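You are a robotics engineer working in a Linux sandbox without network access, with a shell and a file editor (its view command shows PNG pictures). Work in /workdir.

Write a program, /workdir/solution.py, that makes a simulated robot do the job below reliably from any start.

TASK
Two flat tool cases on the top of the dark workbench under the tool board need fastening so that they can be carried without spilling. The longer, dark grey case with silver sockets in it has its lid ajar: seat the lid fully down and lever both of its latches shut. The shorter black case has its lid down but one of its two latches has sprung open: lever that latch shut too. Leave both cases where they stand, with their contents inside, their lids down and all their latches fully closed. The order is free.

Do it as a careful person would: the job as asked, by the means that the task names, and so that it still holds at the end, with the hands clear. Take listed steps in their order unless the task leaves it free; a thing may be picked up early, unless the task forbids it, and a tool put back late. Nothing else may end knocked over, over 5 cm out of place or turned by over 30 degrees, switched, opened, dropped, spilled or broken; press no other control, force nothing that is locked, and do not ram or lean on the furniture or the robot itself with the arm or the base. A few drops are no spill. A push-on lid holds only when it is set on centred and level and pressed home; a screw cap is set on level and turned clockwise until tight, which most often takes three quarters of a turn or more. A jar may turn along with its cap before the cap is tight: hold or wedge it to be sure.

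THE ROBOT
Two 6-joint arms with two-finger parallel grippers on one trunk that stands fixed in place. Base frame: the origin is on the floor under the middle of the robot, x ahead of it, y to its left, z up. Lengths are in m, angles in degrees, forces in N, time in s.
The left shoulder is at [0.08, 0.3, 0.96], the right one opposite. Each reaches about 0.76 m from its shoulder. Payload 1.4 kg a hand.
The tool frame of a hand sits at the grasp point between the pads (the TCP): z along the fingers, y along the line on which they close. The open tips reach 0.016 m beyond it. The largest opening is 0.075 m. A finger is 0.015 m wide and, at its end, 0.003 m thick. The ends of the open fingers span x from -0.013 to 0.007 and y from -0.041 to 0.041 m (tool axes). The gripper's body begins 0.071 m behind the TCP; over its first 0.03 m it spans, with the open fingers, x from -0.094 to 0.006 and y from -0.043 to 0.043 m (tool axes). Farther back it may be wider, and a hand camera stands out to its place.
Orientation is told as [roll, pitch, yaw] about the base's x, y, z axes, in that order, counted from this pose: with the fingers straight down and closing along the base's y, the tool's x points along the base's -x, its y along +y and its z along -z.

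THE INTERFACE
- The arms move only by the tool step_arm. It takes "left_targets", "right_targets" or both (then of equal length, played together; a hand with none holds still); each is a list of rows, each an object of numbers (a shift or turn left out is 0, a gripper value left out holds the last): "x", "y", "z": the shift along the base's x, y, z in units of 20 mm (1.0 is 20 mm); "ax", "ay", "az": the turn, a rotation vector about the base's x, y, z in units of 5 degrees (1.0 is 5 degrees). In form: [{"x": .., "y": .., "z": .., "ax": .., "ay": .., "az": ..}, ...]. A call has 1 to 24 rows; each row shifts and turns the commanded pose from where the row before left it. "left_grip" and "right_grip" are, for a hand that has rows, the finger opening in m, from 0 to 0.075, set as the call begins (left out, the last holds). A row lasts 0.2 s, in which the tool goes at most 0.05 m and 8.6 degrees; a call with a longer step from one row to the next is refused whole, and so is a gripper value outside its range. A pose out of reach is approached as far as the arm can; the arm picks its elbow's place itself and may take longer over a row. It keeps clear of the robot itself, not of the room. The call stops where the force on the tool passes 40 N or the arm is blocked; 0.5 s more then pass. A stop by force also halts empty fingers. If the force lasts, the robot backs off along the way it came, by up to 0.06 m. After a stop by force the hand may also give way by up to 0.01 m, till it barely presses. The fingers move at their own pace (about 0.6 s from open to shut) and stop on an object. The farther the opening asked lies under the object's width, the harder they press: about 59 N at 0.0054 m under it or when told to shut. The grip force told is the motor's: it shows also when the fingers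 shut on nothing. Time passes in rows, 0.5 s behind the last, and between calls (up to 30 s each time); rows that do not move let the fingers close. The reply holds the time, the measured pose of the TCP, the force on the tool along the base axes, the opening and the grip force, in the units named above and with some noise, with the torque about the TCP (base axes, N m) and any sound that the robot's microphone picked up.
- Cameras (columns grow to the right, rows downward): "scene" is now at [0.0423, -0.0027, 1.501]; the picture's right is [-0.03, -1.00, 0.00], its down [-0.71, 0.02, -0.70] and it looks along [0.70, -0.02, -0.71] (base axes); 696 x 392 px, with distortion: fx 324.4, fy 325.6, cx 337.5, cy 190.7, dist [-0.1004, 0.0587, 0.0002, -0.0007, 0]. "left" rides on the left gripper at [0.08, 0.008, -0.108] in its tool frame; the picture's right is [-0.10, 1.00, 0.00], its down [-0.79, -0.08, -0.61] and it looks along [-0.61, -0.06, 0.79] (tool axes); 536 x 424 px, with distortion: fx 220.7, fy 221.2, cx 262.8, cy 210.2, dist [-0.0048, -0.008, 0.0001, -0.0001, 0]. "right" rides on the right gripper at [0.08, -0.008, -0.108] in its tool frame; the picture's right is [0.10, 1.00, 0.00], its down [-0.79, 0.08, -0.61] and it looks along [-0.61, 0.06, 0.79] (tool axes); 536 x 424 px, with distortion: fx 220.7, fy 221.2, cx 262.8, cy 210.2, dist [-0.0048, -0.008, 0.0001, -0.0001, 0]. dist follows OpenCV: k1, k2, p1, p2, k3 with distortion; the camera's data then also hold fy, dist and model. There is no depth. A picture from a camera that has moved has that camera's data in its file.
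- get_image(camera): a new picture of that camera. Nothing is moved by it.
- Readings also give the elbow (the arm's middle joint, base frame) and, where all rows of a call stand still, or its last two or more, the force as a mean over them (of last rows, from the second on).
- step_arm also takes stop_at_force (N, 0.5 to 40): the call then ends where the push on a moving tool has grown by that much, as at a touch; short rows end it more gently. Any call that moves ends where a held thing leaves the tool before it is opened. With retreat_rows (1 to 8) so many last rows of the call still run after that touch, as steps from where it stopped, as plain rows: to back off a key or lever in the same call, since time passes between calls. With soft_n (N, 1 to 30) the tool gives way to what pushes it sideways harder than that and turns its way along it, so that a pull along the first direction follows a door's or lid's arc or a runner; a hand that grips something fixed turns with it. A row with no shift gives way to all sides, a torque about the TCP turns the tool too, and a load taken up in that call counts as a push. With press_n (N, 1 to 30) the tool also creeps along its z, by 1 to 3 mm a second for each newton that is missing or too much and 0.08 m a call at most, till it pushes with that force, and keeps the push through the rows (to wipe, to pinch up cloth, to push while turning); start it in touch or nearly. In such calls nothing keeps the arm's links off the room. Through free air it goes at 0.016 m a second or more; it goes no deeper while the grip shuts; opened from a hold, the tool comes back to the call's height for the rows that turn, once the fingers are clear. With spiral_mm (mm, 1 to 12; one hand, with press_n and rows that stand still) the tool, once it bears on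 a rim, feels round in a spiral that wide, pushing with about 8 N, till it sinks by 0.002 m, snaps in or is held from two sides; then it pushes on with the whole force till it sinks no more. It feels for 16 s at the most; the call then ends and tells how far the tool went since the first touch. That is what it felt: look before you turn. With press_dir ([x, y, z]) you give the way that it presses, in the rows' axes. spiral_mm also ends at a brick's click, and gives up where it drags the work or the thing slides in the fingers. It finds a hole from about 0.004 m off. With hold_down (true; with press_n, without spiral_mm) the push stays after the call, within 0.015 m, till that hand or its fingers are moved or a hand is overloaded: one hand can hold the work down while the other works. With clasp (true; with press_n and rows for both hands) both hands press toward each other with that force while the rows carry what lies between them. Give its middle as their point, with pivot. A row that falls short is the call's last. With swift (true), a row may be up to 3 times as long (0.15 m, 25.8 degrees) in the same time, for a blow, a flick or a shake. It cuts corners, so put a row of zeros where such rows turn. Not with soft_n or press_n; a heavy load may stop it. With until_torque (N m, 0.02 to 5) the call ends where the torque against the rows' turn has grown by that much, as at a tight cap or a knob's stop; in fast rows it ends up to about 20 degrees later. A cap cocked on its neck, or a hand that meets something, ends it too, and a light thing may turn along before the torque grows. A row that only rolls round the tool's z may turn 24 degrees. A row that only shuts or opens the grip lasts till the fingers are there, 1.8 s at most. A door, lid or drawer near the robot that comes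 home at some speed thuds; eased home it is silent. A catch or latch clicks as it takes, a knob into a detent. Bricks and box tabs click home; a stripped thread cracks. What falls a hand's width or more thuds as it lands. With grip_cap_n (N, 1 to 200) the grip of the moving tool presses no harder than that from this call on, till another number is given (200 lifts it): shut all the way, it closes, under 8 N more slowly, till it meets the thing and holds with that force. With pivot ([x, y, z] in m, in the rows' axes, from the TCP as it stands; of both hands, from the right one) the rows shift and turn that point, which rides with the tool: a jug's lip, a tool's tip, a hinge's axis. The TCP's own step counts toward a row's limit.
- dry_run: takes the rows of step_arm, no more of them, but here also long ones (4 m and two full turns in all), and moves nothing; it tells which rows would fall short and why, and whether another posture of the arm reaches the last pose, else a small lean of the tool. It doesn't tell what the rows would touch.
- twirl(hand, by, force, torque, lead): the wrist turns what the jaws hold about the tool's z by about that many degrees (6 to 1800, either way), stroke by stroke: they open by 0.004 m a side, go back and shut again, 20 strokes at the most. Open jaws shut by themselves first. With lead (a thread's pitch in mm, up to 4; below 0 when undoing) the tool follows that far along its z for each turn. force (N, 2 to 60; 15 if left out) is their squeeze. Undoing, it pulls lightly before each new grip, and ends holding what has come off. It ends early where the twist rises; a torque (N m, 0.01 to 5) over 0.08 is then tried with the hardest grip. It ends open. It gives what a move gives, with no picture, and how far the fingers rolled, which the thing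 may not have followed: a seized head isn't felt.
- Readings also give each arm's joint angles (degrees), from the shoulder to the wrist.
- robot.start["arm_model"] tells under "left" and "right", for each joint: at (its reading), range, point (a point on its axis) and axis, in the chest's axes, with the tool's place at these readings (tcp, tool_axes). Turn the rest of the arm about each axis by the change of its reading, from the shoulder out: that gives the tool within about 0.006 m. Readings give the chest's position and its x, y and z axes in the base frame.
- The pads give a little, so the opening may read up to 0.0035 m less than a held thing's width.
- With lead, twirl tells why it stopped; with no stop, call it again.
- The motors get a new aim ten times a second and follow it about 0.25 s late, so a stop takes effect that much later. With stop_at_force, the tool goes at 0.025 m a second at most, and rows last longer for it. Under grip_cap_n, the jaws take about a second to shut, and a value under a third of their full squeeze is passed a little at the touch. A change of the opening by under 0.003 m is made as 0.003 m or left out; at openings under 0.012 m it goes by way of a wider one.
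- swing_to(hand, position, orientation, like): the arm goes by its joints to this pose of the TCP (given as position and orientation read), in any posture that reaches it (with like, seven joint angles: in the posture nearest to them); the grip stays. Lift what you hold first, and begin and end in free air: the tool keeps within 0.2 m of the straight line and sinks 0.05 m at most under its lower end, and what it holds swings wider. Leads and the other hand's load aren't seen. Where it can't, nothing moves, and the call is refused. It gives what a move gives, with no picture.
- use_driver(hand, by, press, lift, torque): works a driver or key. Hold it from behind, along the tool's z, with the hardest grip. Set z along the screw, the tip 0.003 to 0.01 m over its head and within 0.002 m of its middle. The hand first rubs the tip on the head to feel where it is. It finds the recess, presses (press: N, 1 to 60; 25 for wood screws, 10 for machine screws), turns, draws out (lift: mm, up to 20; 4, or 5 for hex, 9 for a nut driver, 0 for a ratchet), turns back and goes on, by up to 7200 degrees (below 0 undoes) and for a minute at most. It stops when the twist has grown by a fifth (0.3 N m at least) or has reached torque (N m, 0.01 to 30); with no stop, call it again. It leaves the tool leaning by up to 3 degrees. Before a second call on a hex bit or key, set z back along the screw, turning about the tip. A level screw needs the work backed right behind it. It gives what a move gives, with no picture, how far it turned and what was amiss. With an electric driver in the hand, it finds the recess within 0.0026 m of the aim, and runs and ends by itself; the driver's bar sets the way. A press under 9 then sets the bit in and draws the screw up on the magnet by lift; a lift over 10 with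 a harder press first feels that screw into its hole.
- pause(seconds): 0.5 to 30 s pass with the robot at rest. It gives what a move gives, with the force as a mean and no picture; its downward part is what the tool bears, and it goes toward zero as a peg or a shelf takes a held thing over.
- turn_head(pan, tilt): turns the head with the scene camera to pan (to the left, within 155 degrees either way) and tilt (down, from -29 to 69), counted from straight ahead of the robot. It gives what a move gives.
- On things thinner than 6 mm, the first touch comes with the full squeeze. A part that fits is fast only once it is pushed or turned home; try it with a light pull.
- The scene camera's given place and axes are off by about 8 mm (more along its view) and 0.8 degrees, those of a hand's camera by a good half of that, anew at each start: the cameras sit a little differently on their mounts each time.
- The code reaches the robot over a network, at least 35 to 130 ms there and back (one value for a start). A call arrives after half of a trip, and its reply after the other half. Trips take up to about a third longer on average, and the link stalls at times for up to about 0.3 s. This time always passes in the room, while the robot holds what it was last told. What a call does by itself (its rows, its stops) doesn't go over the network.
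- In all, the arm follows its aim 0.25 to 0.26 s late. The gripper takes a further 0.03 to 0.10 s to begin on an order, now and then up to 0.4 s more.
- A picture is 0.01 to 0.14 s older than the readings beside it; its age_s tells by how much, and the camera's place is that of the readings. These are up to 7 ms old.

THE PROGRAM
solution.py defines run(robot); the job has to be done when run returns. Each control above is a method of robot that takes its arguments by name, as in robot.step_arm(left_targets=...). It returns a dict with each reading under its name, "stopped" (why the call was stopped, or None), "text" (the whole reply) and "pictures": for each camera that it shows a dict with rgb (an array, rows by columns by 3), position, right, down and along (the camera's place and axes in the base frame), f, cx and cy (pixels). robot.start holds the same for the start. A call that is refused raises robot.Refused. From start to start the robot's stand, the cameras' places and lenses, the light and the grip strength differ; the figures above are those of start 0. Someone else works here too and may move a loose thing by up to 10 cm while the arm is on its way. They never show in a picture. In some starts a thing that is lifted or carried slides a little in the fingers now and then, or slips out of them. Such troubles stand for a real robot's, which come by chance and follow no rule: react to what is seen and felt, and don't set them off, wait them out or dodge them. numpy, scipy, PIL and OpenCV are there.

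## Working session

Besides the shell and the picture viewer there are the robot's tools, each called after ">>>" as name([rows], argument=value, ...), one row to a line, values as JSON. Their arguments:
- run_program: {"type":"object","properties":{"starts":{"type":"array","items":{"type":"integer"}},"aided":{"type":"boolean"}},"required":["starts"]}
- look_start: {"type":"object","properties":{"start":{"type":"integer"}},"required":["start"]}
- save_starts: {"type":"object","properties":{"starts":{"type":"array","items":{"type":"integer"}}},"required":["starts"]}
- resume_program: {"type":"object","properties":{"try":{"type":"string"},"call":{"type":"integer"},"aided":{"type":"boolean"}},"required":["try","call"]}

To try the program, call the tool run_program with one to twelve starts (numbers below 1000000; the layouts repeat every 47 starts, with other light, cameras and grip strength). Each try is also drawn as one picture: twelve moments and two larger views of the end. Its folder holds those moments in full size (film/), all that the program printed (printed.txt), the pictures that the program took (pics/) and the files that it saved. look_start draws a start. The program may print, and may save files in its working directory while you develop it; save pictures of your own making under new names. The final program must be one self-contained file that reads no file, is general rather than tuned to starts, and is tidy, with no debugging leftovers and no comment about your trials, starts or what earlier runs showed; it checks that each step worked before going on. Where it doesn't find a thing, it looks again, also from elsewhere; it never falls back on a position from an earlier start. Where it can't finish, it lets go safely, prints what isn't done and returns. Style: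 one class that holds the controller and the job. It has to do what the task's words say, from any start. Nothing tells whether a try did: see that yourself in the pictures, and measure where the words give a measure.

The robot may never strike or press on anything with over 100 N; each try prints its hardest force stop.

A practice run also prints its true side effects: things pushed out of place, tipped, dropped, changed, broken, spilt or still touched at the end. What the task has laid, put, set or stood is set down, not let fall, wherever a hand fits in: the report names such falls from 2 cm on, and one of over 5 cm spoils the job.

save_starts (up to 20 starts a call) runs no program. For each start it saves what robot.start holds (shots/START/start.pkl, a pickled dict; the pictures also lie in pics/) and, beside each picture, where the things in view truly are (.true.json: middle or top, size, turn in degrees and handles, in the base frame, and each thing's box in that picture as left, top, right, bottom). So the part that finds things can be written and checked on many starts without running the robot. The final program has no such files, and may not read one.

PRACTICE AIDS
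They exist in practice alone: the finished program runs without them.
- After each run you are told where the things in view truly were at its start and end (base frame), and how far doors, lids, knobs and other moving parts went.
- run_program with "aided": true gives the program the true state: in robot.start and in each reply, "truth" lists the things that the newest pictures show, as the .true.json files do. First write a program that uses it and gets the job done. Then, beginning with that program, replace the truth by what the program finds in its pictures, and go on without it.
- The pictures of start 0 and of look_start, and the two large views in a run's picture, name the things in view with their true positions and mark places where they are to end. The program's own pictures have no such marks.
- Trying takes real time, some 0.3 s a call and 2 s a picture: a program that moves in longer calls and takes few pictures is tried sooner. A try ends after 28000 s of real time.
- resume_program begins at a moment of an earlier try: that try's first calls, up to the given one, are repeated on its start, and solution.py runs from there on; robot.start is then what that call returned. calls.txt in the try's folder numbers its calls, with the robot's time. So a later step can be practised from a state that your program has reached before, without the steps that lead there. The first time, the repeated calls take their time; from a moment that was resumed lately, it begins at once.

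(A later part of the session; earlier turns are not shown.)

```bash
cd /workdir; ls; cat p1.py
```

```text
M.pk
base.py
dev.py
exp.py
fit0.py
fits.pk
g.pk
k021.pk
kin.py
lib.py
mont.py
mounts.pk
p1.py
p2.py
pics
runs
shots
solution.py
start0
t_a.py
t_b.py
t_c.py
t_d.py
t_e.py
t_f.py
t_g.py
t_s.py
t_show.py
tab.py
v
vis.py
vt.py
vt2.py
"""Fastens two flat tool cases: seats the lids and levers the latches shut.

The cases slide at a touch, so a latch cannot simply be pushed home. It is swung up with one
finger, pinched by its top and bottom edges, and turned shut while the hand bears down on it.
The cases are found by fitting a model of their edges to the pictures.

A case's frame has its origin under the middle of its front wall, x into the case and z up.
"""
import itertools

import cv2
import numpy as np
from scipy.spatial.transform import Rotation

MM = 0.001
X, Y, Z = np.eye(3)
HANDS = ("left", "right")

# The cases (mm): length and depth, and the angles of lid and latches as the task describes them.
CASES = {"socket case": (260, 90, (30, 80, 80)), "bit case": (190, 80, (0, 0, 0))}
LID, LEFT_LATCH, RIGHT_LATCH = range(3)
PART_NAMES = ("lid", "left latch", "right latch")
BODY = -1
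FLOOR, WALL, SEAM, HEIGHT, LID_RADIUS = 7.4, 6.3, 29.0, 49.5, 9.2
# A latch (mm): its pin in the case's frame, and its plate's extent from the pin when shut.
PIN_X, PIN_Z, PIN_SHARE = -3.0, 14.0, 0.37
LATCH_FACE, LATCH_FOOT, LATCH_TOP, LATCH_HALF_WIDTH = -5.9, -1.9, 29.2, 16.5
RAISED = 8.0  # degrees at which a latch's hook meets its keeper

# The gripper (mm, tool axes, y from the pad): a finger's outline as the hand's camera sees it.
FINGER = np.array([[6.4, 18.8, -40], [6.3, 7.2, -12], [6, 2.4, 16], [5.2, 0, 16], [-7.2, 0.2, 16.3], [-28, 0.5, -9.2]])
TIP = 16.0
JOINT_STIFFNESS = np.array([80, 80, np.inf, 80, 10, 10, 10])  # N m per radian

# The face normals of a box with bevelled edges.
SLABS = np.array([[1, 0, 0], [0, 1, 0], [0, 0, 1], [0, 1, 1], [0, 1, -1],
                  [1, 0, 1], [1, 0, -1], [1, 1, 0], [1, -1, 0]], float)


# ---------------------------------------------------------------- frames

def turn(axis, degrees):
    return Rotation.from_rotvec(np.radians(degrees) * np.asarray(axis, float)).as_matrix()


def frame(rotation=np.eye(3), origin=(0, 0, 0)):
    f = np.eye(4)
    f[:3, :3], f[:3, 3] = rotation, origin
    return f


def apply(f, points):
    return np.asarray(points, float) @ f[:3, :3].T + f[:3, 3]


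def difference(f, start):
    """The shift and the rotation vector that lead from start to f."""
    return np.r_[f[:3, 3] - start[:3, 3], Rotation.from_matrix(f[:3, :3] @ start[:3, :3].T).as_rotvec()]


def stepped(f, step):
    return frame(Rotation.from_rotvec(step[3:6]).as_matrix() @ f[:3, :3], f[:3, 3] + step[:3])


def swing(centre, axis, degrees):
    """The turn about an axis through centre."""
    rotation = turn(axis, degrees)
    return frame(rotation, centre - rotation @ centre)


def pointing(down=0, yaw=0, roll=0):
    """The tool's axes with the fingers along x, then pitched down, yawed and rolled (degrees)."""
    return turn(Z, yaw) @ turn(Y, down - 90) @ np.diag([-1.0, 1, -1]) @ turn(Z, roll)


def heading(case):
    return np.degrees(np.arctan2(case["pose"][1, 0], case["pose"][0, 0]))


def overlap(case, other):
    """Whether two cases would stand well inside each other."""
    x, y, _ = (np.linalg.inv(other["pose"]) @ case["pose"])[:3, 3] / MM
    return abs(x) < 0.7 * other["depth"] and abs(y) < 0.4 * (case["length"] + other["length"])


def latch_side(latch):
    return 1 if latch == LEFT_LATCH else -1


def pin_place(case, latch):
    return np.array([PIN_X, latch_side(latch) * PIN_SHARE * case["length"], PIN_Z]) * MM


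def pin_frame(case, latch):
    return case["pose"] @ frame(origin=pin_place(case, latch))


# ---------------------------------------------------------------- pictures

def make_view(picture):
    """A picture prepared for fitting. Its first shade is high on wood and low on grey plastic, its second is brightness."""
    rgb = cv2.GaussianBlur(picture["rgb"].astype(np.float32), (0, 0), 0.6)
    grey = rgb.mean(2)
    yellow = 0.6 * rgb[..., 0] + 0.4 * rgb[..., 1] - rgb[..., 2]
    light = cv2.GaussianBlur(grey, (0, 0), 0.8) + 15
    warmth = cv2.GaussianBlur(yellow, (0, 0), 1.0) / light
    u, _, v = np.linalg.svd(np.array([picture[axis] for axis in ("right", "down", "along")], float).T)
    return dict(colour=np.dstack([grey, 1.5 * yellow]),
                shades=np.dstack([np.clip(warmth, -0.2, 0.3) / 0.1 + np.log(light) / 0.6, np.log(grey + 15)]),
                usable=np.pad(np.ones(np.subtract(grey.shape, 8), np.float32), 4),
                camera=frame(u @ v, picture["position"]),
                f=np.array([picture["f"], picture.get("fy", picture["f"])]),
                centre=np.array([picture["cx"], picture["cy"]]),
                distortion=picture.get("dist", [0] * 5))


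def project(view, points):
    local = (points - view["camera"][:3, 3]) @ view["camera"][:3, :3]
    x, y = (local[..., i] / np.maximum(local[..., 2], 1e-3) for i in (0, 1))
    r2 = np.minimum(x * x + y * y, 3.0)
    k1, k2, p1, p2, k3 = view["distortion"]
    radial = 1 + r2 * (k1 + r2 * (k2 + r2 * k3))
    bent = np.stack([x * radial + 2 * p1 * x * y + p2 * (r2 + 2 * x * x),
                     y * radial + 2 * p2 * x * y + p1 * (r2 + 2 * y * y)], -1)
    return bent * view["f"] + view["centre"]


def sample(image, pixels):
    grid = np.clip(pixels, -50, 5000).astype(np.float32).reshape(len(pixels), -1, 2)
    values = cv2.remap(image, grid, None, cv2.INTER_LINEAR, borderMode=cv2.BORDER_CONSTANT)
    return values.reshape(pixels.shape[:-1] + image.shape[2:])


def mask_gripper(view, tool, opening):
    """Marks as unusable what a hand's own gripper covers of its camera's picture."""
    cover = np.zeros(view["usable"].shape, np.uint8)
    outline = np.vstack([[6.4, 30, -60], FINGER, [-50, 1, -40]]) * MM + Y * opening / 2
    for side in (1, -1):
        cv2.fillPoly(cover, [project(view, apply(tool, outline * [1, side, 1])).round().astype(np.int32)], 1)
    cover[int(project(view, apply(tool, [0.006, 0, -0.046]))[1]):] = 1
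    view["usable"] *= 1 - cv2.dilate(cover, np.ones((7, 7), np.uint8))


# ---------------------------------------------------------------- models
# A thing is a dict with its "pose", the "angles" of its moving parts, and the function that
# gives its "edges" in a view: their points, directions, outward normals, parts and weights,
# whether they are on its rim, and the sign of the step in brightness across them (0: unknown).

def case_boxes(case):
    """A case as boxes with bevelled edges: (frame, half size, bevel, part)."""
    end, depth = case["length"] / 2 - 0.9, case["depth"]
    body, lid = frame(), frame(turn(Y, case["angles"][LID]), np.array([depth, 0, SEAM]) * MM)
    boxes = [(body, (0, -end, 0), (depth, end, FLOOR), FLOOR / 2, BODY),
             (body, (0, -end, FLOOR), (WALL, end, SEAM), 3.0, BODY),
             (body, (depth - WALL, -end, FLOOR), (depth, end, SEAM), 3.0, BODY),
             (body, (WALL, end - WALL, FLOOR), (depth - WALL, end, SEAM), 3.0, BODY),
             (body, (WALL, -end, FLOOR), (depth - WALL, WALL - end, SEAM), 3.0, BODY),
             (lid, (-depth, 0.4 - end, -0.4), (0, end - 0.4, HEIGHT - SEAM), LID_RADIUS, LID)]
    for latch in (LEFT_LATCH, RIGHT_LATCH):
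        pin = pin_place(case, latch)
        lever, y, w = frame(turn(Y, -case["angles"][latch]), pin), pin[1] / MM, LATCH_HALF_WIDTH
        plate = (lever, (LATCH_FACE, -w, LATCH_FOOT), (LATCH_FACE + 2.6, w, LATCH_TOP), 0.7, latch)
        hook = (lever, (LATCH_FACE + 2.6, -w, LATCH_TOP - 3), (2.6, w, LATCH_TOP), 0.7, latch)
        bracket = (body, (-5.9, y - w, PIN_Z - 4), (1, y + w, PIN_Z + 4), 0.7, BODY)
        keeper = (lid, (-4.8 - depth, y - w, 2.5), (3 - depth, y + w, 8.5), 0.7, LID)
        boxes += [plate, hook, bracket, keeper]
    return [(case["pose"] @ f @ frame(origin=np.add(low, high) / 2 * MM), np.subtract(high, low) / 2 * MM, bevel * MM, part)
            for f, low, high, bevel, part in boxes]


def edge_lines(half, bevel, chamfered, eye):
    """The lines that a box's edge shows, in the first quadrant of its cross-section: (place, normal)."""
    core = half - bevel
    sight = eye - core
    faces_seen = sight > bevel
    if chamfered:
        lines = [(core + (bevel, 0), np.array([0.92, 0.38])), (core + (0, bevel), np.array([0.38, 0.92]))]
        return [line for line, seen in zip(lines, faces_seen) if seen or sight.sum() > bevel]
    if faces_seen.all():
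        return [(core + 0.7 * bevel, np.array([0.7, 0.7]))] if bevel < MM else []
    if not faces_seen.any():
        return []
    aside = np.array([-sight[1], sight[0]]) / np.hypot(*sight)
    normal = sight * bevel / (sight @ sight) + aside * np.sign(aside.sum())
    return [(core + normal * bevel, normal)]


def corner_arc(half, radius, eye, signs):
    """Points, directions and normals along the outline of a box's round corner."""
    centre = (half - radius) * signs
    distance = np.linalg.norm(eye - centre)
    sight = (eye - centre) / distance
    aside = np.cross(sight, Z) / np.hypot(*sight[:2])
    angles = np.radians(np.arange(0, 360, 15))[:, None]
    normals = np.cos(angles) * aside + np.sin(angles) * np.cross(sight, aside) + sight * radius / distance
    normals = normals[(normals * signs > 0).all(1)]
    return np.stack([centre + normals * radius, np.cross(sight, normals), normals], 1)


def box_edges(box, eye, spacing):
    """Points, directions and normals along the lines that a box shows, a spacing (radians) apart."""
    f, half, bevel, part = box
    eye = (eye - f[:3, 3]) @ f[:3, :3]
    pieces = [np.zeros((0, 3, 3))]
    for axis, across in enumerate(([1, 2], [2, 0], [0, 1])):
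        count = int(round(2 * (half[axis] - bevel) / (spacing * np.linalg.norm(eye))))
        for signs in np.array(list(itertools.product((1, -1), repeat=2))) if count else ():
            for place, normal in edge_lines(half[across], bevel, part == BODY and bevel > MM, eye[across] * signs):
                line = np.zeros((count, 3, 3))
                line[:, 0, axis] = ((2 * np.arange(count) + 1) / count - 1) * (half[axis] - bevel)
                line[:, 0, across], line[:, 1, axis], line[:, 2, across] = place * signs, 1, normal * signs
                pieces.append(line)
    if bevel > 5 * MM:
        pieces += [corner_arc(half, bevel, eye, np.array(signs)) for signs in itertools.product((1, -1), repeat=3)]
    edges = np.concatenate(pieces) @ f[:3, :3].T
    edges[:, 0] += f[:3, 3]
    return edges


def cast(boxes, eye, points):
    """For the sight lines through points: how far each gets (1 at its point), and how much the face it meets looks up."""
    reach, upward = np.full(len(points), np.inf), np.zeros(len(points))
    for f, half, bevel, part in boxes:
        normals = f[:3, :3] @ SLABS.T
        start, way = (eye - f[:3, 3]) @ normals, (points - eye) @ normals + 1e-12
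        cut = bevel * np.r_[[0.05] * 3, [1.0 if part == BODY else 0.8] * 6]
        extent = np.abs(SLABS) @ (half - 0.05 * MM) - cut
        low, high = (-extent - start) / way, (extent - start) / way
        entries = np.minimum(low, high)
        face, entry = entries.argmax(1), entries.max(1)
        hit = (entry < np.maximum(low, high).min(1)) & (entry < reach) & (entry > 0)
        slope = -np.sign(way[np.arange(len(way)), face]) * (normals[2] / np.linalg.norm(SLABS, axis=1))[face]
        reach[hit], upward[hit] = entry[hit], slope[hit]
    return reach, upward


def case_edges(view, case):
    eye, up = view["camera"][:3, 3], case["pose"][:3, 2]
    boxes = case_boxes(case)
    pieces = [box_edges(box, eye, 3 / view["f"][0]) for box in boxes]
    part = np.repeat([box[3] for box in boxes], [len(piece) for piece in pieces])
    point, along, out = np.concatenate(pieces).transpose(1, 0, 2)
    for other in case.get("neighbours", ()):
        boxes += case_boxes(dict(other, pose=case["pose"] @ other["pose"]))
    seen = ((sample(view["usable"], project(view, point)) > 0) & ((point - case["pose"][:3, 3]) @ up > 2 * MM)
            & (cast(boxes, eye, point + 0.6 * MM * out * (part == LID)[:, None])[0] > 0.997))
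    point, along, out, part = point[seen], along[seen], out[seen], part[seen]
    aside = np.cross(point - eye, along)
    aside *= (np.sign((aside * out).sum(1)) / np.linalg.norm(aside, axis=1))[:, None]
    pixel = aside * np.linalg.norm(point - eye, axis=1, keepdims=True) / view["f"][0]
    beside = cast(boxes, eye, np.vstack([point + k * pixel for k in (-1.2, 1.2, 3)]))
    reach, upward = (values.reshape(3, len(point)) for values in beside)
    rim = np.isinf(reach[1:]).all(0) & (aside @ up > -0.7)
    shade = np.where(np.isinf(reach), -0.7, np.minimum(upward, 0.3))
    step = shade[1] - shade[0]
    sign = np.where(rim, 1, np.sign(step) * (np.abs(step) > 0.5) * np.isfinite(reach[1]))
    weight = np.where(rim, 2, np.where((sign != 0) | (part > LID), 1, 0.3))
    weight *= np.where((part <= LID) & (np.abs(along @ case["pose"][:3, 1]) > 0.95), 0.5, 1)
    return dict(point=point, along=along, out=aside, part=part, rim=rim, sign=sign, weight=weight)


def finger_edges(view, gripper):
    rows = []
    for side in (1, -1):
        corners = apply(gripper["pose"], (FINGER * MM + Y * gripper["opening"] / 2) * [1, side, 1])
        stretches = ((12, side * Y), (14, side * Y), (1, Z), (4, -side * Y), (18, -side * Y))
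        for start, way, (count, out) in zip(corners, np.diff(corners, axis=0), stretches):
            rows += [(start + way * (i + 0.5) / count, way / np.linalg.norm(way), out) for i in range(count)]
    point, along, out = np.array(rows).transpose(1, 0, 2)
    ones = np.ones(len(point))
    return dict(point=point, along=along, out=out, part=BODY * ones, rim=ones > 0, sign=ones, weight=ones)


# ---------------------------------------------------------------- fitting

def in_picture(view, edges):
    """Pixels, outward normals and weights of the edges in a view."""
    pixels = project(view, edges["point"])
    along, out = (project(view, edges["point"] + 1e-4 * edges[way]) - pixels for way in ("along", "out"))
    length = np.linalg.norm(along, axis=1) + 1e-9
    normals = along[:, ::-1] * [1, -1] / length[:, None]
    normals *= np.where((out * normals).sum(1) < 0, -1, 1)[:, None]
    full_length = 1e-4 * view["f"][0] / np.linalg.norm(edges["point"] - view["camera"][:3, 3], axis=1)
    return pixels, normals, edges["weight"] * sample(view["usable"], pixels) * np.minimum(1, 1.3 * length / full_length)


def edge_offsets(view, edges, pixels, normals, sigma):
    """How far along their normals the picture's edges lie from the pixels, and how clear they are (0 to 1)."""
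    span = np.ceil(2.5 * sigma + 1)
    ticks = np.arange(-span, span + 0.1, 0.5)
    line = pixels[:, None] + normals[:, None] * ticks[:, None]
    aside = (normals[:, ::-1] * [1, -1])[:, None]
    profile = sum(sample(view["colour"], line + k * aside) for k in (-1.5, 0, 1.5)) / 3
    change = profile[:, 2:] - profile[:, :-2]
    slope = np.linalg.norm(change, axis=2)
    before, here, after = slope[:, :-2], slope[:, 1:-1], slope[:, 2:]
    rim, sign = edges["rim"][:, None], edges["sign"][:, None]
    peak = (here > before) & (here >= after) & (sign * (change[:, 1:-1, 0] + 2 * rim * change[:, 1:-1, 1]) >= 0)
    place = ticks[2:-2] + 0.25 * np.clip((after - before) / np.maximum(2 * here - before - after, 1e-6), -1, 1)
    clear = peak * here ** 2 / (here ** 2 + np.where(rim, 36, 9)) * np.exp(-0.5 * (place / sigma) ** 2)
    return (clear * place).sum(1) / (clear.sum(1) + 1e-9), clear.max(1)


def motions(thing, edges):
    """How each edge point moves with the thing's shift, its turn and the angles of its parts."""
    points, pose = edges["point"], thing["pose"]
    moves = np.zeros((len(points), 9, 3))
    moves[:, :3] = np.eye(3)
    moves[:, 3:6] = np.cross(np.eye(3), (points - pose[:3, 3])[:, None])
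    hinge, pin = apply(pose, np.array([[thing.get("depth", 0), 0, SEAM], [PIN_X, 0, PIN_Z]]) * MM)
    for part, at, way in ((LID, hinge, 1), (LEFT_LATCH, pin, -1), (RIGHT_LATCH, pin, -1)):
        moves[:, 6 + part] = way * np.cross(pose[:3, 1], points - at) * (edges["part"] == part)[:, None]
    return moves


def refine(view, thing, prior, spread, sigmas=(2, 1.5, 1, 0.8)):
    """Draws a thing's edges onto the picture's, within a spread (nine values) of the prior; adds how well they match."""
    for sigma in sigmas:
        edges = thing["edges"](view, thing)
        if len(edges["point"]) < 20:
            return dict(thing, match=0.0)
        pixels, normals, weight = in_picture(view, edges)
        nudged = project(view, edges["point"][:, None] + 1e-5 * motions(thing, edges))
        jacobian = ((nudged - pixels[:, None]) * normals[:, None]).sum(2) / 1e-5
        gone = np.r_[difference(thing["pose"], prior["pose"]), np.radians(thing["angles"] - prior["angles"])]
        step = np.zeros(9)
        for _ in range(4):
            offset, clear = edge_offsets(view, edges, pixels + normals * (jacobian @ step)[:, None], normals, sigma)
            weighted = jacobian.T * weight * clear / (clear + 0.2) * 0.2 / sigma ** 2
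            step += np.linalg.solve(weighted @ jacobian + np.diag(spread ** -2.0),
                                    weighted @ offset - (gone + step) / spread ** 2)
        thing = dict(thing, pose=stepped(thing["pose"], step), angles=thing["angles"] + np.degrees(step[6:]))
    return dict(thing, match=(weight * clear).sum() / (weight.sum() + 20))


def contrast_scores(view, origin, edges, steps, gap):
    """For each rigid step about origin: how well the picture's shades then differ across the edges."""
    rim, sign, normals = edges["rim"], edges["sign"], edges["normal"]
    weight = edges["weight"] * np.where(rim, 1, min(1, (1.5 / gap) ** 2))
    scores = []
    for some in np.array_split(steps, len(steps) // 2000 + 1):
        turned = (edges["point"] - origin) @ Rotation.from_rotvec(some[:, 3:]).as_matrix().transpose(0, 2, 1)
        pixels = project(view, turned + (origin + some[:, :3])[:, None])
        outer, inner = (sample(view["shades"], pixels + way * gap * normals) for way in (1, -1))
        seen = sample(view["usable"], pixels) * weight
        step = np.tanh(np.where(rim, (outer - inner)[..., 0] / 1.2, (outer - inner)[..., 1] / 0.25))
        scores.append((seen * np.where(sign == 0, np.abs(step), sign * step)).sum(1) / (seen.sum(1) + 0.25 * weight.sum()))
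    return np.concatenate(scores)


def search(view, thing, reach, count=4000, keep=3, gap=5.0):
    """The thing at those poses within reach (six half ranges) where its edges fit best."""
    edges = thing["edges"](view, thing)
    if edges["rim"].sum() < 15:
        return []
    _, edges["normal"], edges["weight"] = in_picture(view, edges)

    def some_of(weight, number):
        chosen = np.searchsorted(np.cumsum(weight) / weight.sum(), (np.arange(number) + 0.5) / number)
        return dict({key: values[chosen] for key, values in edges.items()}, weight=np.ones(number))

    rim, every, origin = some_of(edges["weight"] * edges["rim"], 60), some_of(edges["weight"], 160), thing["pose"][:3, 3]
    random = np.random.default_rng(0)
    steps = random.uniform(-1, 1, (count, 6)) * reach
    scores = contrast_scores(view, origin, rim, steps, gap)
    cell = np.minimum(reach, np.repeat([0.02, 0.12], 3))
    found = []
    for _ in range(keep):
        best, covariance = steps[np.argmax(scores)], np.diag(cell ** 2 / 4)
        scores[(np.abs(steps - best) <= cell / 2)[:, :3].all(1)] = -1
        for narrower in np.geomspace(gap, 1.2, 6):
            near = random.multivariate_normal(best, covariance, 400)
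            score = contrast_scores(view, origin, every, near, narrower) - 0.01 * ((near / (reach + 1e-9)) ** 2).sum(1)
            elite = near[np.argsort(-score)[:30]]
            best, covariance = elite.mean(0), 1.5 * np.cov(elite.T)
        found.append(dict(thing, pose=stepped(thing["pose"], best), contrast=score.max()))
    return found


def fit(view, thing, reach, **options):
    """The best fit of a rigid thing within reach of its pose."""
    spread = np.r_[np.maximum(reach, 1e-3), [1e-4] * 3]
    fits = [refine(view, start, thing, spread) for start in [thing] + search(view, thing, reach, **options)]
    return max(fits, key=lambda found: found["match"])


def with_angle(case, part, angle):
    angles = case["angles"].copy()
    angles[part] = angle
    return dict(case, angles=angles)


def read_angle(view, case, part):
    """The case with the angle of one part as the picture shows it."""
    def support(trial):
        edges = case_edges(view, trial)
        if len(edges["point"]) < 20:
            return -np.inf
        pixels, normals, weight = in_picture(view, edges)
        return weight @ (edge_offsets(view, edges, pixels, normals, 1.0)[1] - 0.35)

    angles = np.arange(0, 46, 2) if part == LID else np.r_[0:16:2, 16:81:4]
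    best = max((with_angle(case, part, angle) for angle in angles), key=support)
    spread = np.r_[[0.002] * 3, [0.01] * 3, [1e-4] * 3]
    spread[6 + part] = 0.05
    return refine(view, best, best, spread, sigmas=(1, 0.8))
```

```bash
cd /workdir; cat p2.py; echo ------; cat dev.py
```

```text
def reach_of(x, y, z, degrees):
    """Half ranges for a search: shifts in mm, and turns in degrees (one value, or about x, y and z)."""
    return np.r_[np.array([x, y, z]) * MM, np.radians(degrees) * np.ones(3)]


# ---------------------------------------------------------------- the controller and the job

class Setback(Exception):
    """A step did not work; the hand is withdrawn and the step is tried anew."""


class CaseFastener:
    WIDE_OPEN = 0.075
    STRADDLE = 0.048     # the opening that goes round a raised latch
    NOSE_UP = 6.0        # degrees by which the fingers point up as they go round it
    LEAN = 0.075         # how far under the hand its aim lies while it bears down on a latch
    SHUT = (2.5, 5.0, 5.0)  # the largest angles that read as shut: lid, latches
    TRIES = 4

    def __init__(self, robot):
        self.robot = robot
        self.now = dict(robot.start)
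        self.aim = {hand: self.pose(hand) for hand in HANDS}
        self.mount = {}
        self.cases = {}
        self.at_work = None

    # ------------------------------------------------------------ moving

    def call(self, control, **arguments):
        reply = getattr(self.robot, control)(**arguments)
        self.now.update(reply)
        return reply

    def pose(self, hand):
        rotation = Rotation.from_euler("xyz", self.now[f"{hand}_orientation"], degrees=True).as_matrix()
        return frame(rotation @ pointing(down=90), self.now[f"{hand}_position"])

    def opening(self, hand):
        return self.now[f"{hand}_gripper_width"]

    def move(self, hand, aim, stride=0.03, wait=0, grip=None):
        """Leads the hand's aim along a straight line; returns what the robot told on the way."""
        way = difference(aim, self.aim[hand])
        count = int(max(np.linalg.norm(way[:3]) / stride, np.linalg.norm(way[3:]) / np.radians(7))) + 1
        row = dict(zip(("x", "y", "z", "ax", "ay", "az"), map(float, way / count / np.repeat([0.02, np.radians(5)], 3))))
        rows = [row] * count + [{"x": 0.0}] * wait
        told = ""
        for first in range(0, len(rows), 24):
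            arguments = {f"{hand}_targets": rows[first:first + 24]}
            if grip is not None:
                arguments[f"{hand}_grip"] = grip
            reply = self.call("step_arm", **arguments)
            told += reply["text"]
            if reply["stopped"]:
                self.aim[hand] = self.pose(hand)
                raise Setback(f"the {hand} arm was stopped: {reply['stopped']}")
        self.aim[hand] = aim
        return told

    def steer(self, hand, goal, within=(2, 2, 3), stride=0.02, tries=4, grip=None):
        """Brings the hand itself to the goal, though its soft joints leave it off its aim.

        within gives the tolerances in mm; with an infinite one for z, height and pitch are left alone.
        """
        tolerance = np.r_[np.array(within) * MM, [np.radians(1.5) if np.isfinite(within[2]) else np.inf] * 3]
        for attempt in range(tries):
            error = difference(goal, self.pose(hand)) * np.isfinite(tolerance)
            if (np.abs(error) < tolerance).all() and (attempt or grip is None):
                return
            self.move(hand, stepped(self.aim[hand], error * (0.8 if attempt else 1)), stride, grip=grip)

    def park(self, hand):
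        """Takes the hand back, level and clear of the bench and of the head's view."""
        side = 1 if hand == "left" else -1
        goal = frame(pointing(down=30), (0.38, side * 0.33, 1.05))
        here = self.pose(hand)
        self.move(hand, frame(here[:3, :3], here[:3, 3] - X * np.clip(here[0, 3] - goal[0, 3], 0, 0.1)))
        self.move(hand, goal, stride=0.04, grip=self.WIDE_OPEN)

    def bent(self, hand, point, force, torque, lean):
        """The aim that lies lean away and makes the arm's springy joints exert such a force at point, and such a torque."""
        model = self.robot.start["arm_model"][hand]
        link = frame(np.array(self.now["chest axes"]).T, self.now["chest position"])
        joints = []
        for at, centre, axis, angle in zip(model["at"], model["point"], model["axis"], self.now[f"{hand}_joint angles"]):
            joints.append((apply(link, centre), link[:3, :3] @ axis))
            link = link @ swing(centre, axis, angle - at)
        bends = np.array([axis @ (np.cross(point - centre, force) + torque) for centre, axis in joints]) / JOINT_STIFFNESS
        shift = sum(bend * np.cross(axis, point - centre) for bend, (centre, axis) in zip(bends, joints))
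        aim = self.pose(hand)
        for bend, (centre, axis) in reversed(list(zip(bends * lean / np.linalg.norm(shift), joints))):
            aim = swing(centre, axis, np.degrees(bend)) @ aim
        return aim

    # ------------------------------------------------------------ looking

    def view(self, camera):
        return make_view(self.call("get_image", camera=camera)["pictures"][camera])

    def find(self, view, name):
        """The case as the head's camera shows it, or None."""
        length, depth, angles = CASES[name]
        case = dict(length=length, depth=depth, angles=np.array(angles, float), edges=case_edges,
                    pose=frame(origin=(0.65, 0, 1.07)))
        others = [other for other_name, other in self.cases.items() if other_name != name]
        reach = reach_of(200, 450, 80, (0, 0, 15))
        if name in self.cases:
            case, reach = dict(self.cases[name], neighbours=()), reach_of(120, 120, 10, (0, 0, 15))
        elif others:
            case["pose"][2, 3], reach[2] = others[0]["pose"][2, 3], 0.02
        spread = np.r_[0.03, 0.03, reach[2] / 2, 0.02, 0.02, 0.1, [1e-4] * 3]
        fits = [refine(view, start, start, spread) for start in search(view, case, reach, count=40000, keep=8, gap=3.5)]
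        fits = [found for found in fits if found["match"] > 0.35 and not any(overlap(found, other) for other in others)]
        return max(fits, key=lambda found: found["match"] + found["contrast"], default=None)

    def locate(self, name):
        """Looks for the case with the head, turning it if need be."""
        for pan, tilt in ((None, None), (0, 38), (25, 38), (-25, 38)):
            if pan is not None:
                self.call("turn_head", pan=pan, tilt=tilt)
            case = self.find(self.view("scene"), name)
            if case:
                self.cases[name] = case
                return dict(case, neighbours=[dict(other, pose=np.linalg.inv(case["pose"]) @ other["pose"])
                                              for other in self.cases.values() if other is not case])
        raise Setback("it is not to be seen")

    def hand_view(self, hand):
        """A view from the hand. The first one shows, by the fingers, where the camera truly sits."""
        view, tool = self.view(hand), self.pose(hand)
        if hand not in self.mount:
            view["camera"] = np.linalg.inv(tool) @ view["camera"]
            gripper = dict(pose=frame(), angles=np.zeros(3), opening=self.opening(hand), edges=finger_edges)
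            gripper = fit(view, gripper, reach_of(12, 12, 12, 0.3), count=2500, gap=3)
            if gripper["match"] < 0.55:
                raise Setback(f"the {hand} camera does not show its fingers clearly")
            self.mount[hand] = np.linalg.inv(gripper["pose"]) @ view["camera"]
        view["camera"] = tool @ self.mount[hand]
        mask_gripper(view, tool, self.opening(hand))
        return view

    def look(self, hand, case, reach, parts=()):
        """The case as the hand sees it, with the angles of the given parts read anew."""
        view = self.hand_view(hand)
        case = fit(view, case, reach)
        for part in parts:
            case = read_angle(view, case, part)
        if case["match"] < 0.5:
            raise Setback(f"the {hand} hand does not see it clearly")
        return case

    def face(self, name, share, back=0.0):
        """Brings the nearer hand before the case, a share of its length left of its middle, and looks at all of it."""
        case = self.locate(name)
        spot = apply(case["pose"], [0, share * case["length"] * MM, 0])
        hand = self.at_work = "left" if spot[1] > 0.02 else "right"
        level = frame(turn(Z, heading(case)), spot)
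        self.steer(hand, level @ frame(pointing(down=5), (-0.125 - back, 0, 0.065)), (8, 8, 8), 0.04, grip=self.WIDE_OPEN)
        case = self.look(hand, case, reach_of(35, 35, 45, 4), (LID, LEFT_LATCH, RIGHT_LATCH))
        self.cases[name]["angles"] = case["angles"]
        return hand, case

    # ------------------------------------------------------------ the lid

    def press_lid(self, hand, case):
        """Presses the lid down with the shut fingers, following its front edge so that the case stays put."""
        side = 1 if hand == "left" else -1
        rotation = pointing(8, -20 * side, 90 * side)

        def above_edge(angle, height):
            edge = turn(Y, angle) @ [LID_RADIUS - case["depth"], 0, HEIGHT - SEAM - LID_RADIUS]
            tip = edge + [case["depth"] + 18, side * 0.17 * case["length"], SEAM + LID_RADIUS + height]
            return case["pose"] @ frame(rotation, tip * MM - rotation[:, 2] * TIP * MM)

        angle = case["angles"][LID]
        ready = above_edge(angle, 35)
        self.move(hand, stepped(ready, np.r_[-0.11 * case["pose"][:3, 0], np.zeros(3)]), grip=0.0)
        self.steer(hand, ready, (4, 6, 10))
        offset = difference(self.aim[hand], self.pose(hand)) * [1, 1, 0, 0, 0, 0]
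        for angle, height in ((angle, -5), (angle / 2, -10), (0, -15), (0, -60)):
            self.move(hand, stepped(above_edge(angle, height), offset), stride=0.004)
        self.move(hand, stepped(above_edge(0, 35), offset), stride=0.015)

    # ------------------------------------------------------------ a latch

    def fingertip_at(self, case, latch, x, z):
        """The hand's pose, its fingers one over the other, that puts the lower pad's tip at x, z (mm) from the pin."""
        rotation = pointing(-self.NOSE_UP, 0, 90 * latch_side(latch))
        tip = rotation[:, 2] * TIP * MM - turn(Y, -self.NOSE_UP) @ Z * self.STRADDLE / 2
        return pin_frame(case, latch) @ frame(rotation, np.array([x, 0, z]) * MM - tip)

    def fingertips(self, hand, case, latch):
        """Where the lower and the upper pad's tips are (mm from the pin)."""
        tool = np.linalg.inv(pin_frame(case, latch)) @ self.pose(hand)
        tips = apply(tool, [[0, side * self.opening(hand) / 2, TIP * MM] for side in (1, -1)]) / MM
        return tips[np.argsort(tips[:, 2])]

    def push_latch(self, hand, case, latch, extra):
        """Pushes the raised latch against its keeper, and the case by extra (mm) with it."""
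        self.steer(hand, self.fingertip_at(case, latch, -17, 14), (3, 3, 4), 0.008)
        self.steer(hand, self.fingertip_at(case, latch, -8.3 + extra, 16), (1, 3, np.inf), 0.004)
        pushed = max(self.fingertips(hand, case, latch)[0, 0] + 8.3, 0)
        centre = apply(case["pose"], [0, -latch_side(latch) * 0.26 * case["length"] * MM, 0])
        yaw = -latch_side(latch) * np.degrees(pushed / ((PIN_SHARE + 0.26) * case["length"]))
        case = with_angle(dict(case, pose=swing(centre, Z, yaw) @ case["pose"]), latch, RAISED)
        self.steer(hand, self.fingertip_at(case, latch, -16, -8), (2, 2, 6), 0.008, tries=2)
        case = self.look(hand, case, reach_of(5, 6, 6, 2), (latch,))
        if case["angles"][latch] > RAISED + 8:
            raise Setback("the latch did not come up")
        return case

    def raise_latch(self, hand, case, latch):
        """Swings the latch up with the lower finger."""
        self.steer(hand, self.fingertip_at(case, latch, -40, -18), (3, 3, 4))
        self.steer(hand, self.fingertip_at(case, latch, -21, -18), (2, 3, 5), 0.008)
        self.steer(hand, self.fingertip_at(case, latch, -21, 2), (2, 3, 5), 0.008, tries=2)

    def land(self, hand, case, latch):
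        """Lowers the lower finger onto the bench before the latch; tells whether there was bench to take it."""
        self.steer(hand, self.fingertip_at(case, latch, -9, -7), (1, 1.5, 4), 0.006)
        for _ in range(3):
            height = self.fingertips(hand, case, latch)[0, 2]
            self.move(hand, stepped(self.aim[hand], np.r_[-0.007 * Z, np.zeros(3)]), stride=0.004)
            if self.fingertips(hand, case, latch)[0, 2] < -14:
                return False
            if height < -8 and self.fingertips(hand, case, latch)[0, 2] > height - 1:
                break
        return True

    def straddle(self, hand, case, latch):
        """Slides the lower finger along the bench under the raised latch, the upper one over it."""
        for _ in range(3):
            self.steer(hand, self.fingertip_at(case, latch, 1.5, -10), (1, 2, np.inf), 0.003)
            case = self.look(hand, case, reach_of(4, 4, 5, 2))
            lower, upper = self.fingertips(hand, case, latch)
            if lower[2] > -3 or lower[2] < -15:
                break
            if -0.5 < lower[0] < 4 and abs(lower[1]) < 5:
                return case
        raise Setback("the fingers did not get round the latch")

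    def lever(self, hand, case, latch):
        """Pinches the latch and turns it about its pin, bearing down so that the case does not tip."""
        self.move(hand, frame(self.aim[hand][:3, :3], np.r_[self.aim[hand][:2, 3], self.pose(hand)[2, 3] - 0.004]), stride=0.008)
        self.move(hand, self.aim[hand], wait=6, grip=0.0)
        if not 0.027 < self.opening(hand) < 0.038:
            raise Setback("the fingers did not take the latch")
        pin, axis = pin_frame(case, latch)[:3, 3], case["pose"][:3, 1]
        pin_in_hand = apply(np.linalg.inv(self.pose(hand)), pin)
        told = self.move(hand, self.bent(hand, pin, -3.0 * Z, 1.5 * axis, self.LEAN), stride=0.008, wait=1)
        for _ in range(10):
            drift = apply(self.pose(hand), pin_in_hand) - pin
            if "click" in told or drift[2] > 0.008:
                break
            aim = stepped(swing(pin, axis, 2) @ self.aim[hand], np.r_[-0.8 * drift[:2], np.zeros(4)])
            told = self.move(hand, aim, stride=0.005, wait=1)
        return "click" in told

    def let_go(self, hand):
        """Takes the load off the hand, opens it a little and draws it straight back."""
        self.move(hand, self.pose(hand), stride=0.01)
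        if self.opening(hand) < 0.04:
            self.move(hand, self.aim[hand], wait=2, grip=0.043)
        self.move(hand, stepped(self.aim[hand], np.r_[-0.04 * self.pose(hand)[:3, 2] * [1, 1, 0], np.zeros(3)]), stride=0.008)

    def shut_latch(self, name, latch):
        hand, case = self.face(name, latch_side(latch) * PIN_SHARE)
        self.move(hand, self.fingertip_at(case, latch, -110, -10), stride=0.04, grip=self.STRADDLE)
        self.steer(hand, self.fingertip_at(case, latch, -55, -10), (4, 4, 5))
        case = self.look(hand, case, reach_of(6, 12, 12, 3))
        if case["angles"][latch] > RAISED + 8:
            self.raise_latch(hand, case, latch)
        for extra in (3, 5, 5, 5):
            case = self.push_latch(hand, case, latch, extra)
            if self.land(hand, case, latch):
                break
        else:
            raise Setback("there is no room on the bench before the latch")
        case = self.straddle(hand, case, latch)
        clicked = self.lever(hand, case, latch)
        self.let_go(hand)
        case = self.look(hand, with_angle(case, latch, 0 if clicked else RAISED), reach_of(8, 8, 8, 3), (latch,))
        self.cases[name]["angles"][latch] = case["angles"][latch]

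    # ------------------------------------------------------------ the job

    def open_parts(self, name):
        return [part for part in range(3) if self.cases[name]["angles"][part] > self.SHUT[part]]

    def attempt(self, name, step, *arguments):
        """Does one step and withdraws the hand; tells whether the step went through."""
        try:
            step(name, *arguments)
            return True
        except (Setback, self.robot.Refused) as setback:
            print(f"{name}: {setback}")
            if self.at_work:
                self.let_go(self.at_work)
            return False
        finally:
            if self.at_work:
                self.park(self.at_work)
                self.at_work = None

    def inspect(self, name):
        """Looks the case over, and presses its lid down if that stands open."""
        hand, case = self.face(name, 0.0)
        if LID in self.open_parts(name):
            self.press_lid(hand, case)
            self.cases[name]["angles"][LID] = 0
            return True

    def run(self):
        for hand in HANDS:
            self.park(hand)
        for name in CASES:
            self.attempt(name, self.locate)
        for name in CASES:
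            self.attempt(name, self.inspect)
            for latch in self.open_parts(name):
                self.attempt(name, self.shut_latch, latch)
            self.attempt(name, self.inspect)
            print(name, self.cases[name]["angles"])


def run(robot):
    CaseFastener(robot).run()
------


import pickle as _pk, time as _time
np.set_printoptions(precision=1, suppress=True, linewidth=200, legacy='1.25')
class Dev(CaseFastener):
    known = {}
    lines = []
    count = 0
    def log(s, *a):
        s.lines.append(' '.join(str(x) for x in a)); open('log.txt', 'a').write(s.lines[-1] + '\n')
    def state(s):
        o = ''
        for n, k in (('socket set case', 'S'), ('bit case', 'B')):
            T = s.known
            if n + ' lid' not in T: continue
            o += ' ' + k + '[' + ' '.join('%.1f' % T[n + m]['now'] if n + m in T else '-' for m in (' lid', ' left latch', ' right latch')) + ']'
            o += ' '.join('%d' % round(1000 * (T[n + m]['pivot'][0] - s.first.setdefault(n + m, T[n + m]['pivot'][0]))) for m in (' left latch', ' right latch') if n + m in T)
            if n in T: o += ' t%s' % T[n]['tilt']
        return o
    first = {}
    def call(s, control, **k):
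        r = super().call(control, **k); s.count += 1
        t = r.get('truth')
        if t: s.known.update({a['name']: a for a in (t['things'] if isinstance(t, dict) else t)})
        if control == 'get_image': s.picture = r['pictures'][k['camera']]
        return r
    def move(s, hand, aim, *a, **k):
        import sys
        f = sys._getframe(1); who = f.f_code.co_name
        if who == 'steer': who = f.f_back.f_code.co_name + '*'
        try: return super().move(hand, aim, *a, **k)
        finally:
            d = difference(s.pose(hand), aim) * np.repeat([1000, 57.3], 3)
            tip = s.fingertips(hand, *s.job)[0] if getattr(s, 'job', None) else s.pose(hand)[:3, 3] * 1000
            extra = [l for l in s.now['text'].split('\n') if not l.startswith(('left', 'right', 'time', 'chest', 'head'))]
            s.log('%3d %-12s' % (s.count, who), hand[0], tip, 'e', d[:3].round(), d[3:].round(), 'F', s.now[hand + '_contact_force'], 'T%.2f' % s.now[hand + '_torque'][1], 'w%.1f' % (1000 * s.opening(hand)), *extra, s.state())
    def fingertip_at(s, case, latch, x, z):
        s.job = (case, latch); return super().fingertip_at(case, latch, x, z)
    def park(s, hand):
        s.job = None; super().park(hand)
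    def hand_view(s, hand):
        s.last_view = v = super().hand_view(hand); return v
    def look(s, hand, case, reach, parts=()):
        import sys
        who = sys._getframe(1).f_code.co_name; out = None; t0 = _time.process_time()
        try:
            out = super().look(hand, case, reach, parts); return out
        finally:
            strip = lambda c: c and {**c, 'edges': None, 'neighbours': [{**n, 'edges': None, 'neighbours': ()} for n in c.get('neighbours', ())]}
            if hand in s.mount:
                _pk.dump(dict(picture=s.picture, camera=s.last_view['camera'], tool=s.pose(hand), opening=s.opening(hand), prior=strip(case), reach=reach, parts=parts, out=strip(out), known=dict(s.known), hand=hand), open('look_%03d_%s.pkl' % (s.count, who), 'wb'))
            if out:
                if getattr(s, 'job', None): s.job = (out, s.job[1])
                s.log('%3d LOOK' % s.count, who, 'match %.2f' % out['match'], 'moved', difference(out['pose'], case['pose']) * np.repeat([1000, 57.3], 3), 'angles', out['angles'], *(('tips', *s.fingertips(hand, *s.job)) if getattr(s, 'job', None) else ()), s.state())
            else: s.log('%3d LOOK' % s.count, who, 'FAILED')
    def locate(s, name):
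        c = super().locate(name); s.log('%3d SCENE' % s.count, name, 'match %.2f %.2f' % (c['match'], c['contrast']), c['pose'][:3, 3] * 1000, '%.1f' % heading(c)); return c


def run(robot):
    Dev(robot).run()
```

```bash
cd /workdir; cat p1.py p2.py dev.py > solution.py; python -c "import solution"; cat vt2.py; cat lib.py
```

```text
from p1 import *
import pickle,glob,lib,re,os
np.set_printoptions(precision=3,suppress=True,linewidth=200,legacy='1.25')
def ori(o): return Rotation.from_euler('xyz',o,degrees=True).as_matrix()@np.diag([-1.,1,-1])
def truecases(T):
    out=[]
    for n,L,D in(('socket set case',260,90),('bit case',190,80)):
        if n+' lid' not in T: out.append(None);continue
        lid=T[n+' lid'];a=np.array(lid['axis'],float);yaw=np.degrees(np.arctan2(-a[0],a[1]))
        R=turn(Z,yaw)@turn(Y,-2. if n=='bit case' else 0)
        o=np.array(lid['pivot'])-R@[D*MM,0,.029]
        ang=[lid['now']]+[T[n+k]['now'] if n+k in T else 80. for k in(' left latch',' right latch')]
        out.append(dict(length=L,depth=D,pose=frame(R,o),angles=np.array(ang,float),edges=case_edges))
    if all(out):
        for a,b in((0,1),(1,0)): out[a]['neighbours']=[dict(out[b],neighbours=(),pose=np.linalg.inv(out[a]['pose'])@out[b]['pose'])]
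    return out
def diff(k,t): return (difference(k['pose'],t['pose'])*np.repeat([1000,57.3],3)).round(1)
def over(rgb,view,k,at,sc=4,size=(200,200),gam=.5):
    u,v=project(view,at).astype(int)
    x0=int(np.clip(u-size[0]//2,0,rgb.shape[1]-size[0]));y0=int(np.clip(v-size[1]//2,0,rgb.shape[0]-size[1]));box=(x0,y0,x0+size[0],y0+size[1])
    im=lib.crop(dict(rgb=rgb),*box,sc,g=gam)
    e=k['edges'](view,k)
    if len(e['point']):
      uv,n,seen=in_picture(view,e)
      for (u,v),p,r,s,sg in zip(uv,e['part'],e['rim'],seen,e['sign']):
        if s>.05: cv2.circle(im,(int((u-box[0]+.5)*sc),int((v-box[1]+.5)*sc)),1,(255,0,255) if r else (0,0,255) if p>0 else (0,220,0) if sg else (255,160,0),-1)
    return im
def grid(ims,cols,f='v/a.png'):
    ims=list(ims)
    while len(ims)%cols: ims.append(ims[0]*0)
    cv2.imwrite(f,np.vstack([np.hstack(ims[i:i+cols]) for i in range(0,len(ims),cols)]))
def handview(f):
    M=pickle.load(open('M.pk','rb'))
    d,c=lib.pic(f);T=d.get('known') or {a['name']:a for a in (d['truth'].get('things') if isinstance(d['truth'],dict) else d['truth'])}
    h='left' if f.endswith('left.pkl') else 'right';s=int(re.search(r'_start(\d+)',f).group(1))
    v=make_view(c);tool=frame(ori(d[h+'_orientation']),d[h+'_position']);v['camera']=tool@M[s,h]
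    mask_gripper(v,tool,d[h+'_gripper_width'])
    return c['rgb'],v,truecases(T)
import json,pickle,cv2,numpy as np
def load(s):
    d=pickle.load(open(f'shots/{s}/start.pkl','rb'))
    T=json.load(open(f'shots/{s}/pics/000_scene.true.json'))['things']
    return d,{t['name']:t for t in T}
def project(c,P):
    P=np.atleast_2d(P)-np.asarray(c['position'])
    x=P@np.asarray(c['right']);y=P@np.asarray(c['down']);z=P@np.asarray(c['along'])
    x=x/z;y=y/z;k1,k2,p1,p2,k3=c['dist'];r=x*x+y*y
    s=1+k1*r+k2*r*r+k3*r**3
    xd=x*s+2*p1*x*y+p2*(r+2*x*x);yd=y*s+p1*(r+2*y*y)+2*p2*x*y
    return np.stack([c['f']*xd+c['cx'],c['fy']*yd+c['cy']],1)
def boxlines(lo,hi):
    L=[]
    c=np.array([[x,y,z] for x in(lo[0],hi[0]) for y in(lo[1],hi[1]) for z in(lo[2],hi[2])])
    for i in range(8):
        for b in(1,2,4):
            if not i&b: L.append((c[i],c[i|b]))
    return L
def draw(im,c,lines,sc,col=(0,255,0),off=(0,0)):
    for a,b in lines:
        P=np.linspace(a,b,30);ok=((P-c['position'])@c['along'])>0.02
        P=P[ok]
        if len(P)<2: continue
        uv=project(c,P);m=(abs(uv[:,0]-c['cx'])<400)&(abs(uv[:,1]-c['cy'])<300);uv=uv[m]
        if len(uv)<2: continue
        cv2.polylines(im,[(((uv-off)+.5)*sc*16-8).astype(np.int32)],False,col,1,cv2.LINE_AA,4)
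def pic(f):
    d=pickle.load(open(f,'rb'));return d,list(d['pictures'].values())[0]
def big(c,sc,g=0.6):
    im=(255*(c['rgb'][:,:,::-1]/255.)**g).astype(np.uint8)
    return cv2.resize(im,None,fx=sc,fy=sc,interpolation=cv2.INTER_CUBIC)
def crop(f,x0,y0,x1,y1,sc,g=0.55,lines=None,cam=None):
    d,c=pic(f) if isinstance(f,str) else (None,f)
    im=c['rgb'][y0:y1,x0:x1,::-1].astype(np.float32)
    im=np.clip(255*(im/170.)**g,0,255).astype(np.uint8)
    im=cv2.resize(im,None,fx=sc,fy=sc,interpolation=cv2.INTER_CUBIC)
    for u in range((x0//20+1)*20,x1,20):
        X=int((u-x0+.5)*sc);cv2.line(im,(X,0),(X,8),(0,0,255));cv2.putText(im,str(u),(X-12,20),0,.4,(0,0,255))
    for v in range((y0//20+1)*20,y1,20):
        Y=int((v-y0+.5)*sc);cv2.line(im,(0,Y),(8,Y),(0,0,255));cv2.putText(im,str(v),(10,Y+4),0,.4,(0,0,255))
    if lines: draw(im,cam or c,lines,sc,off=(x0,y0))
    return im
```

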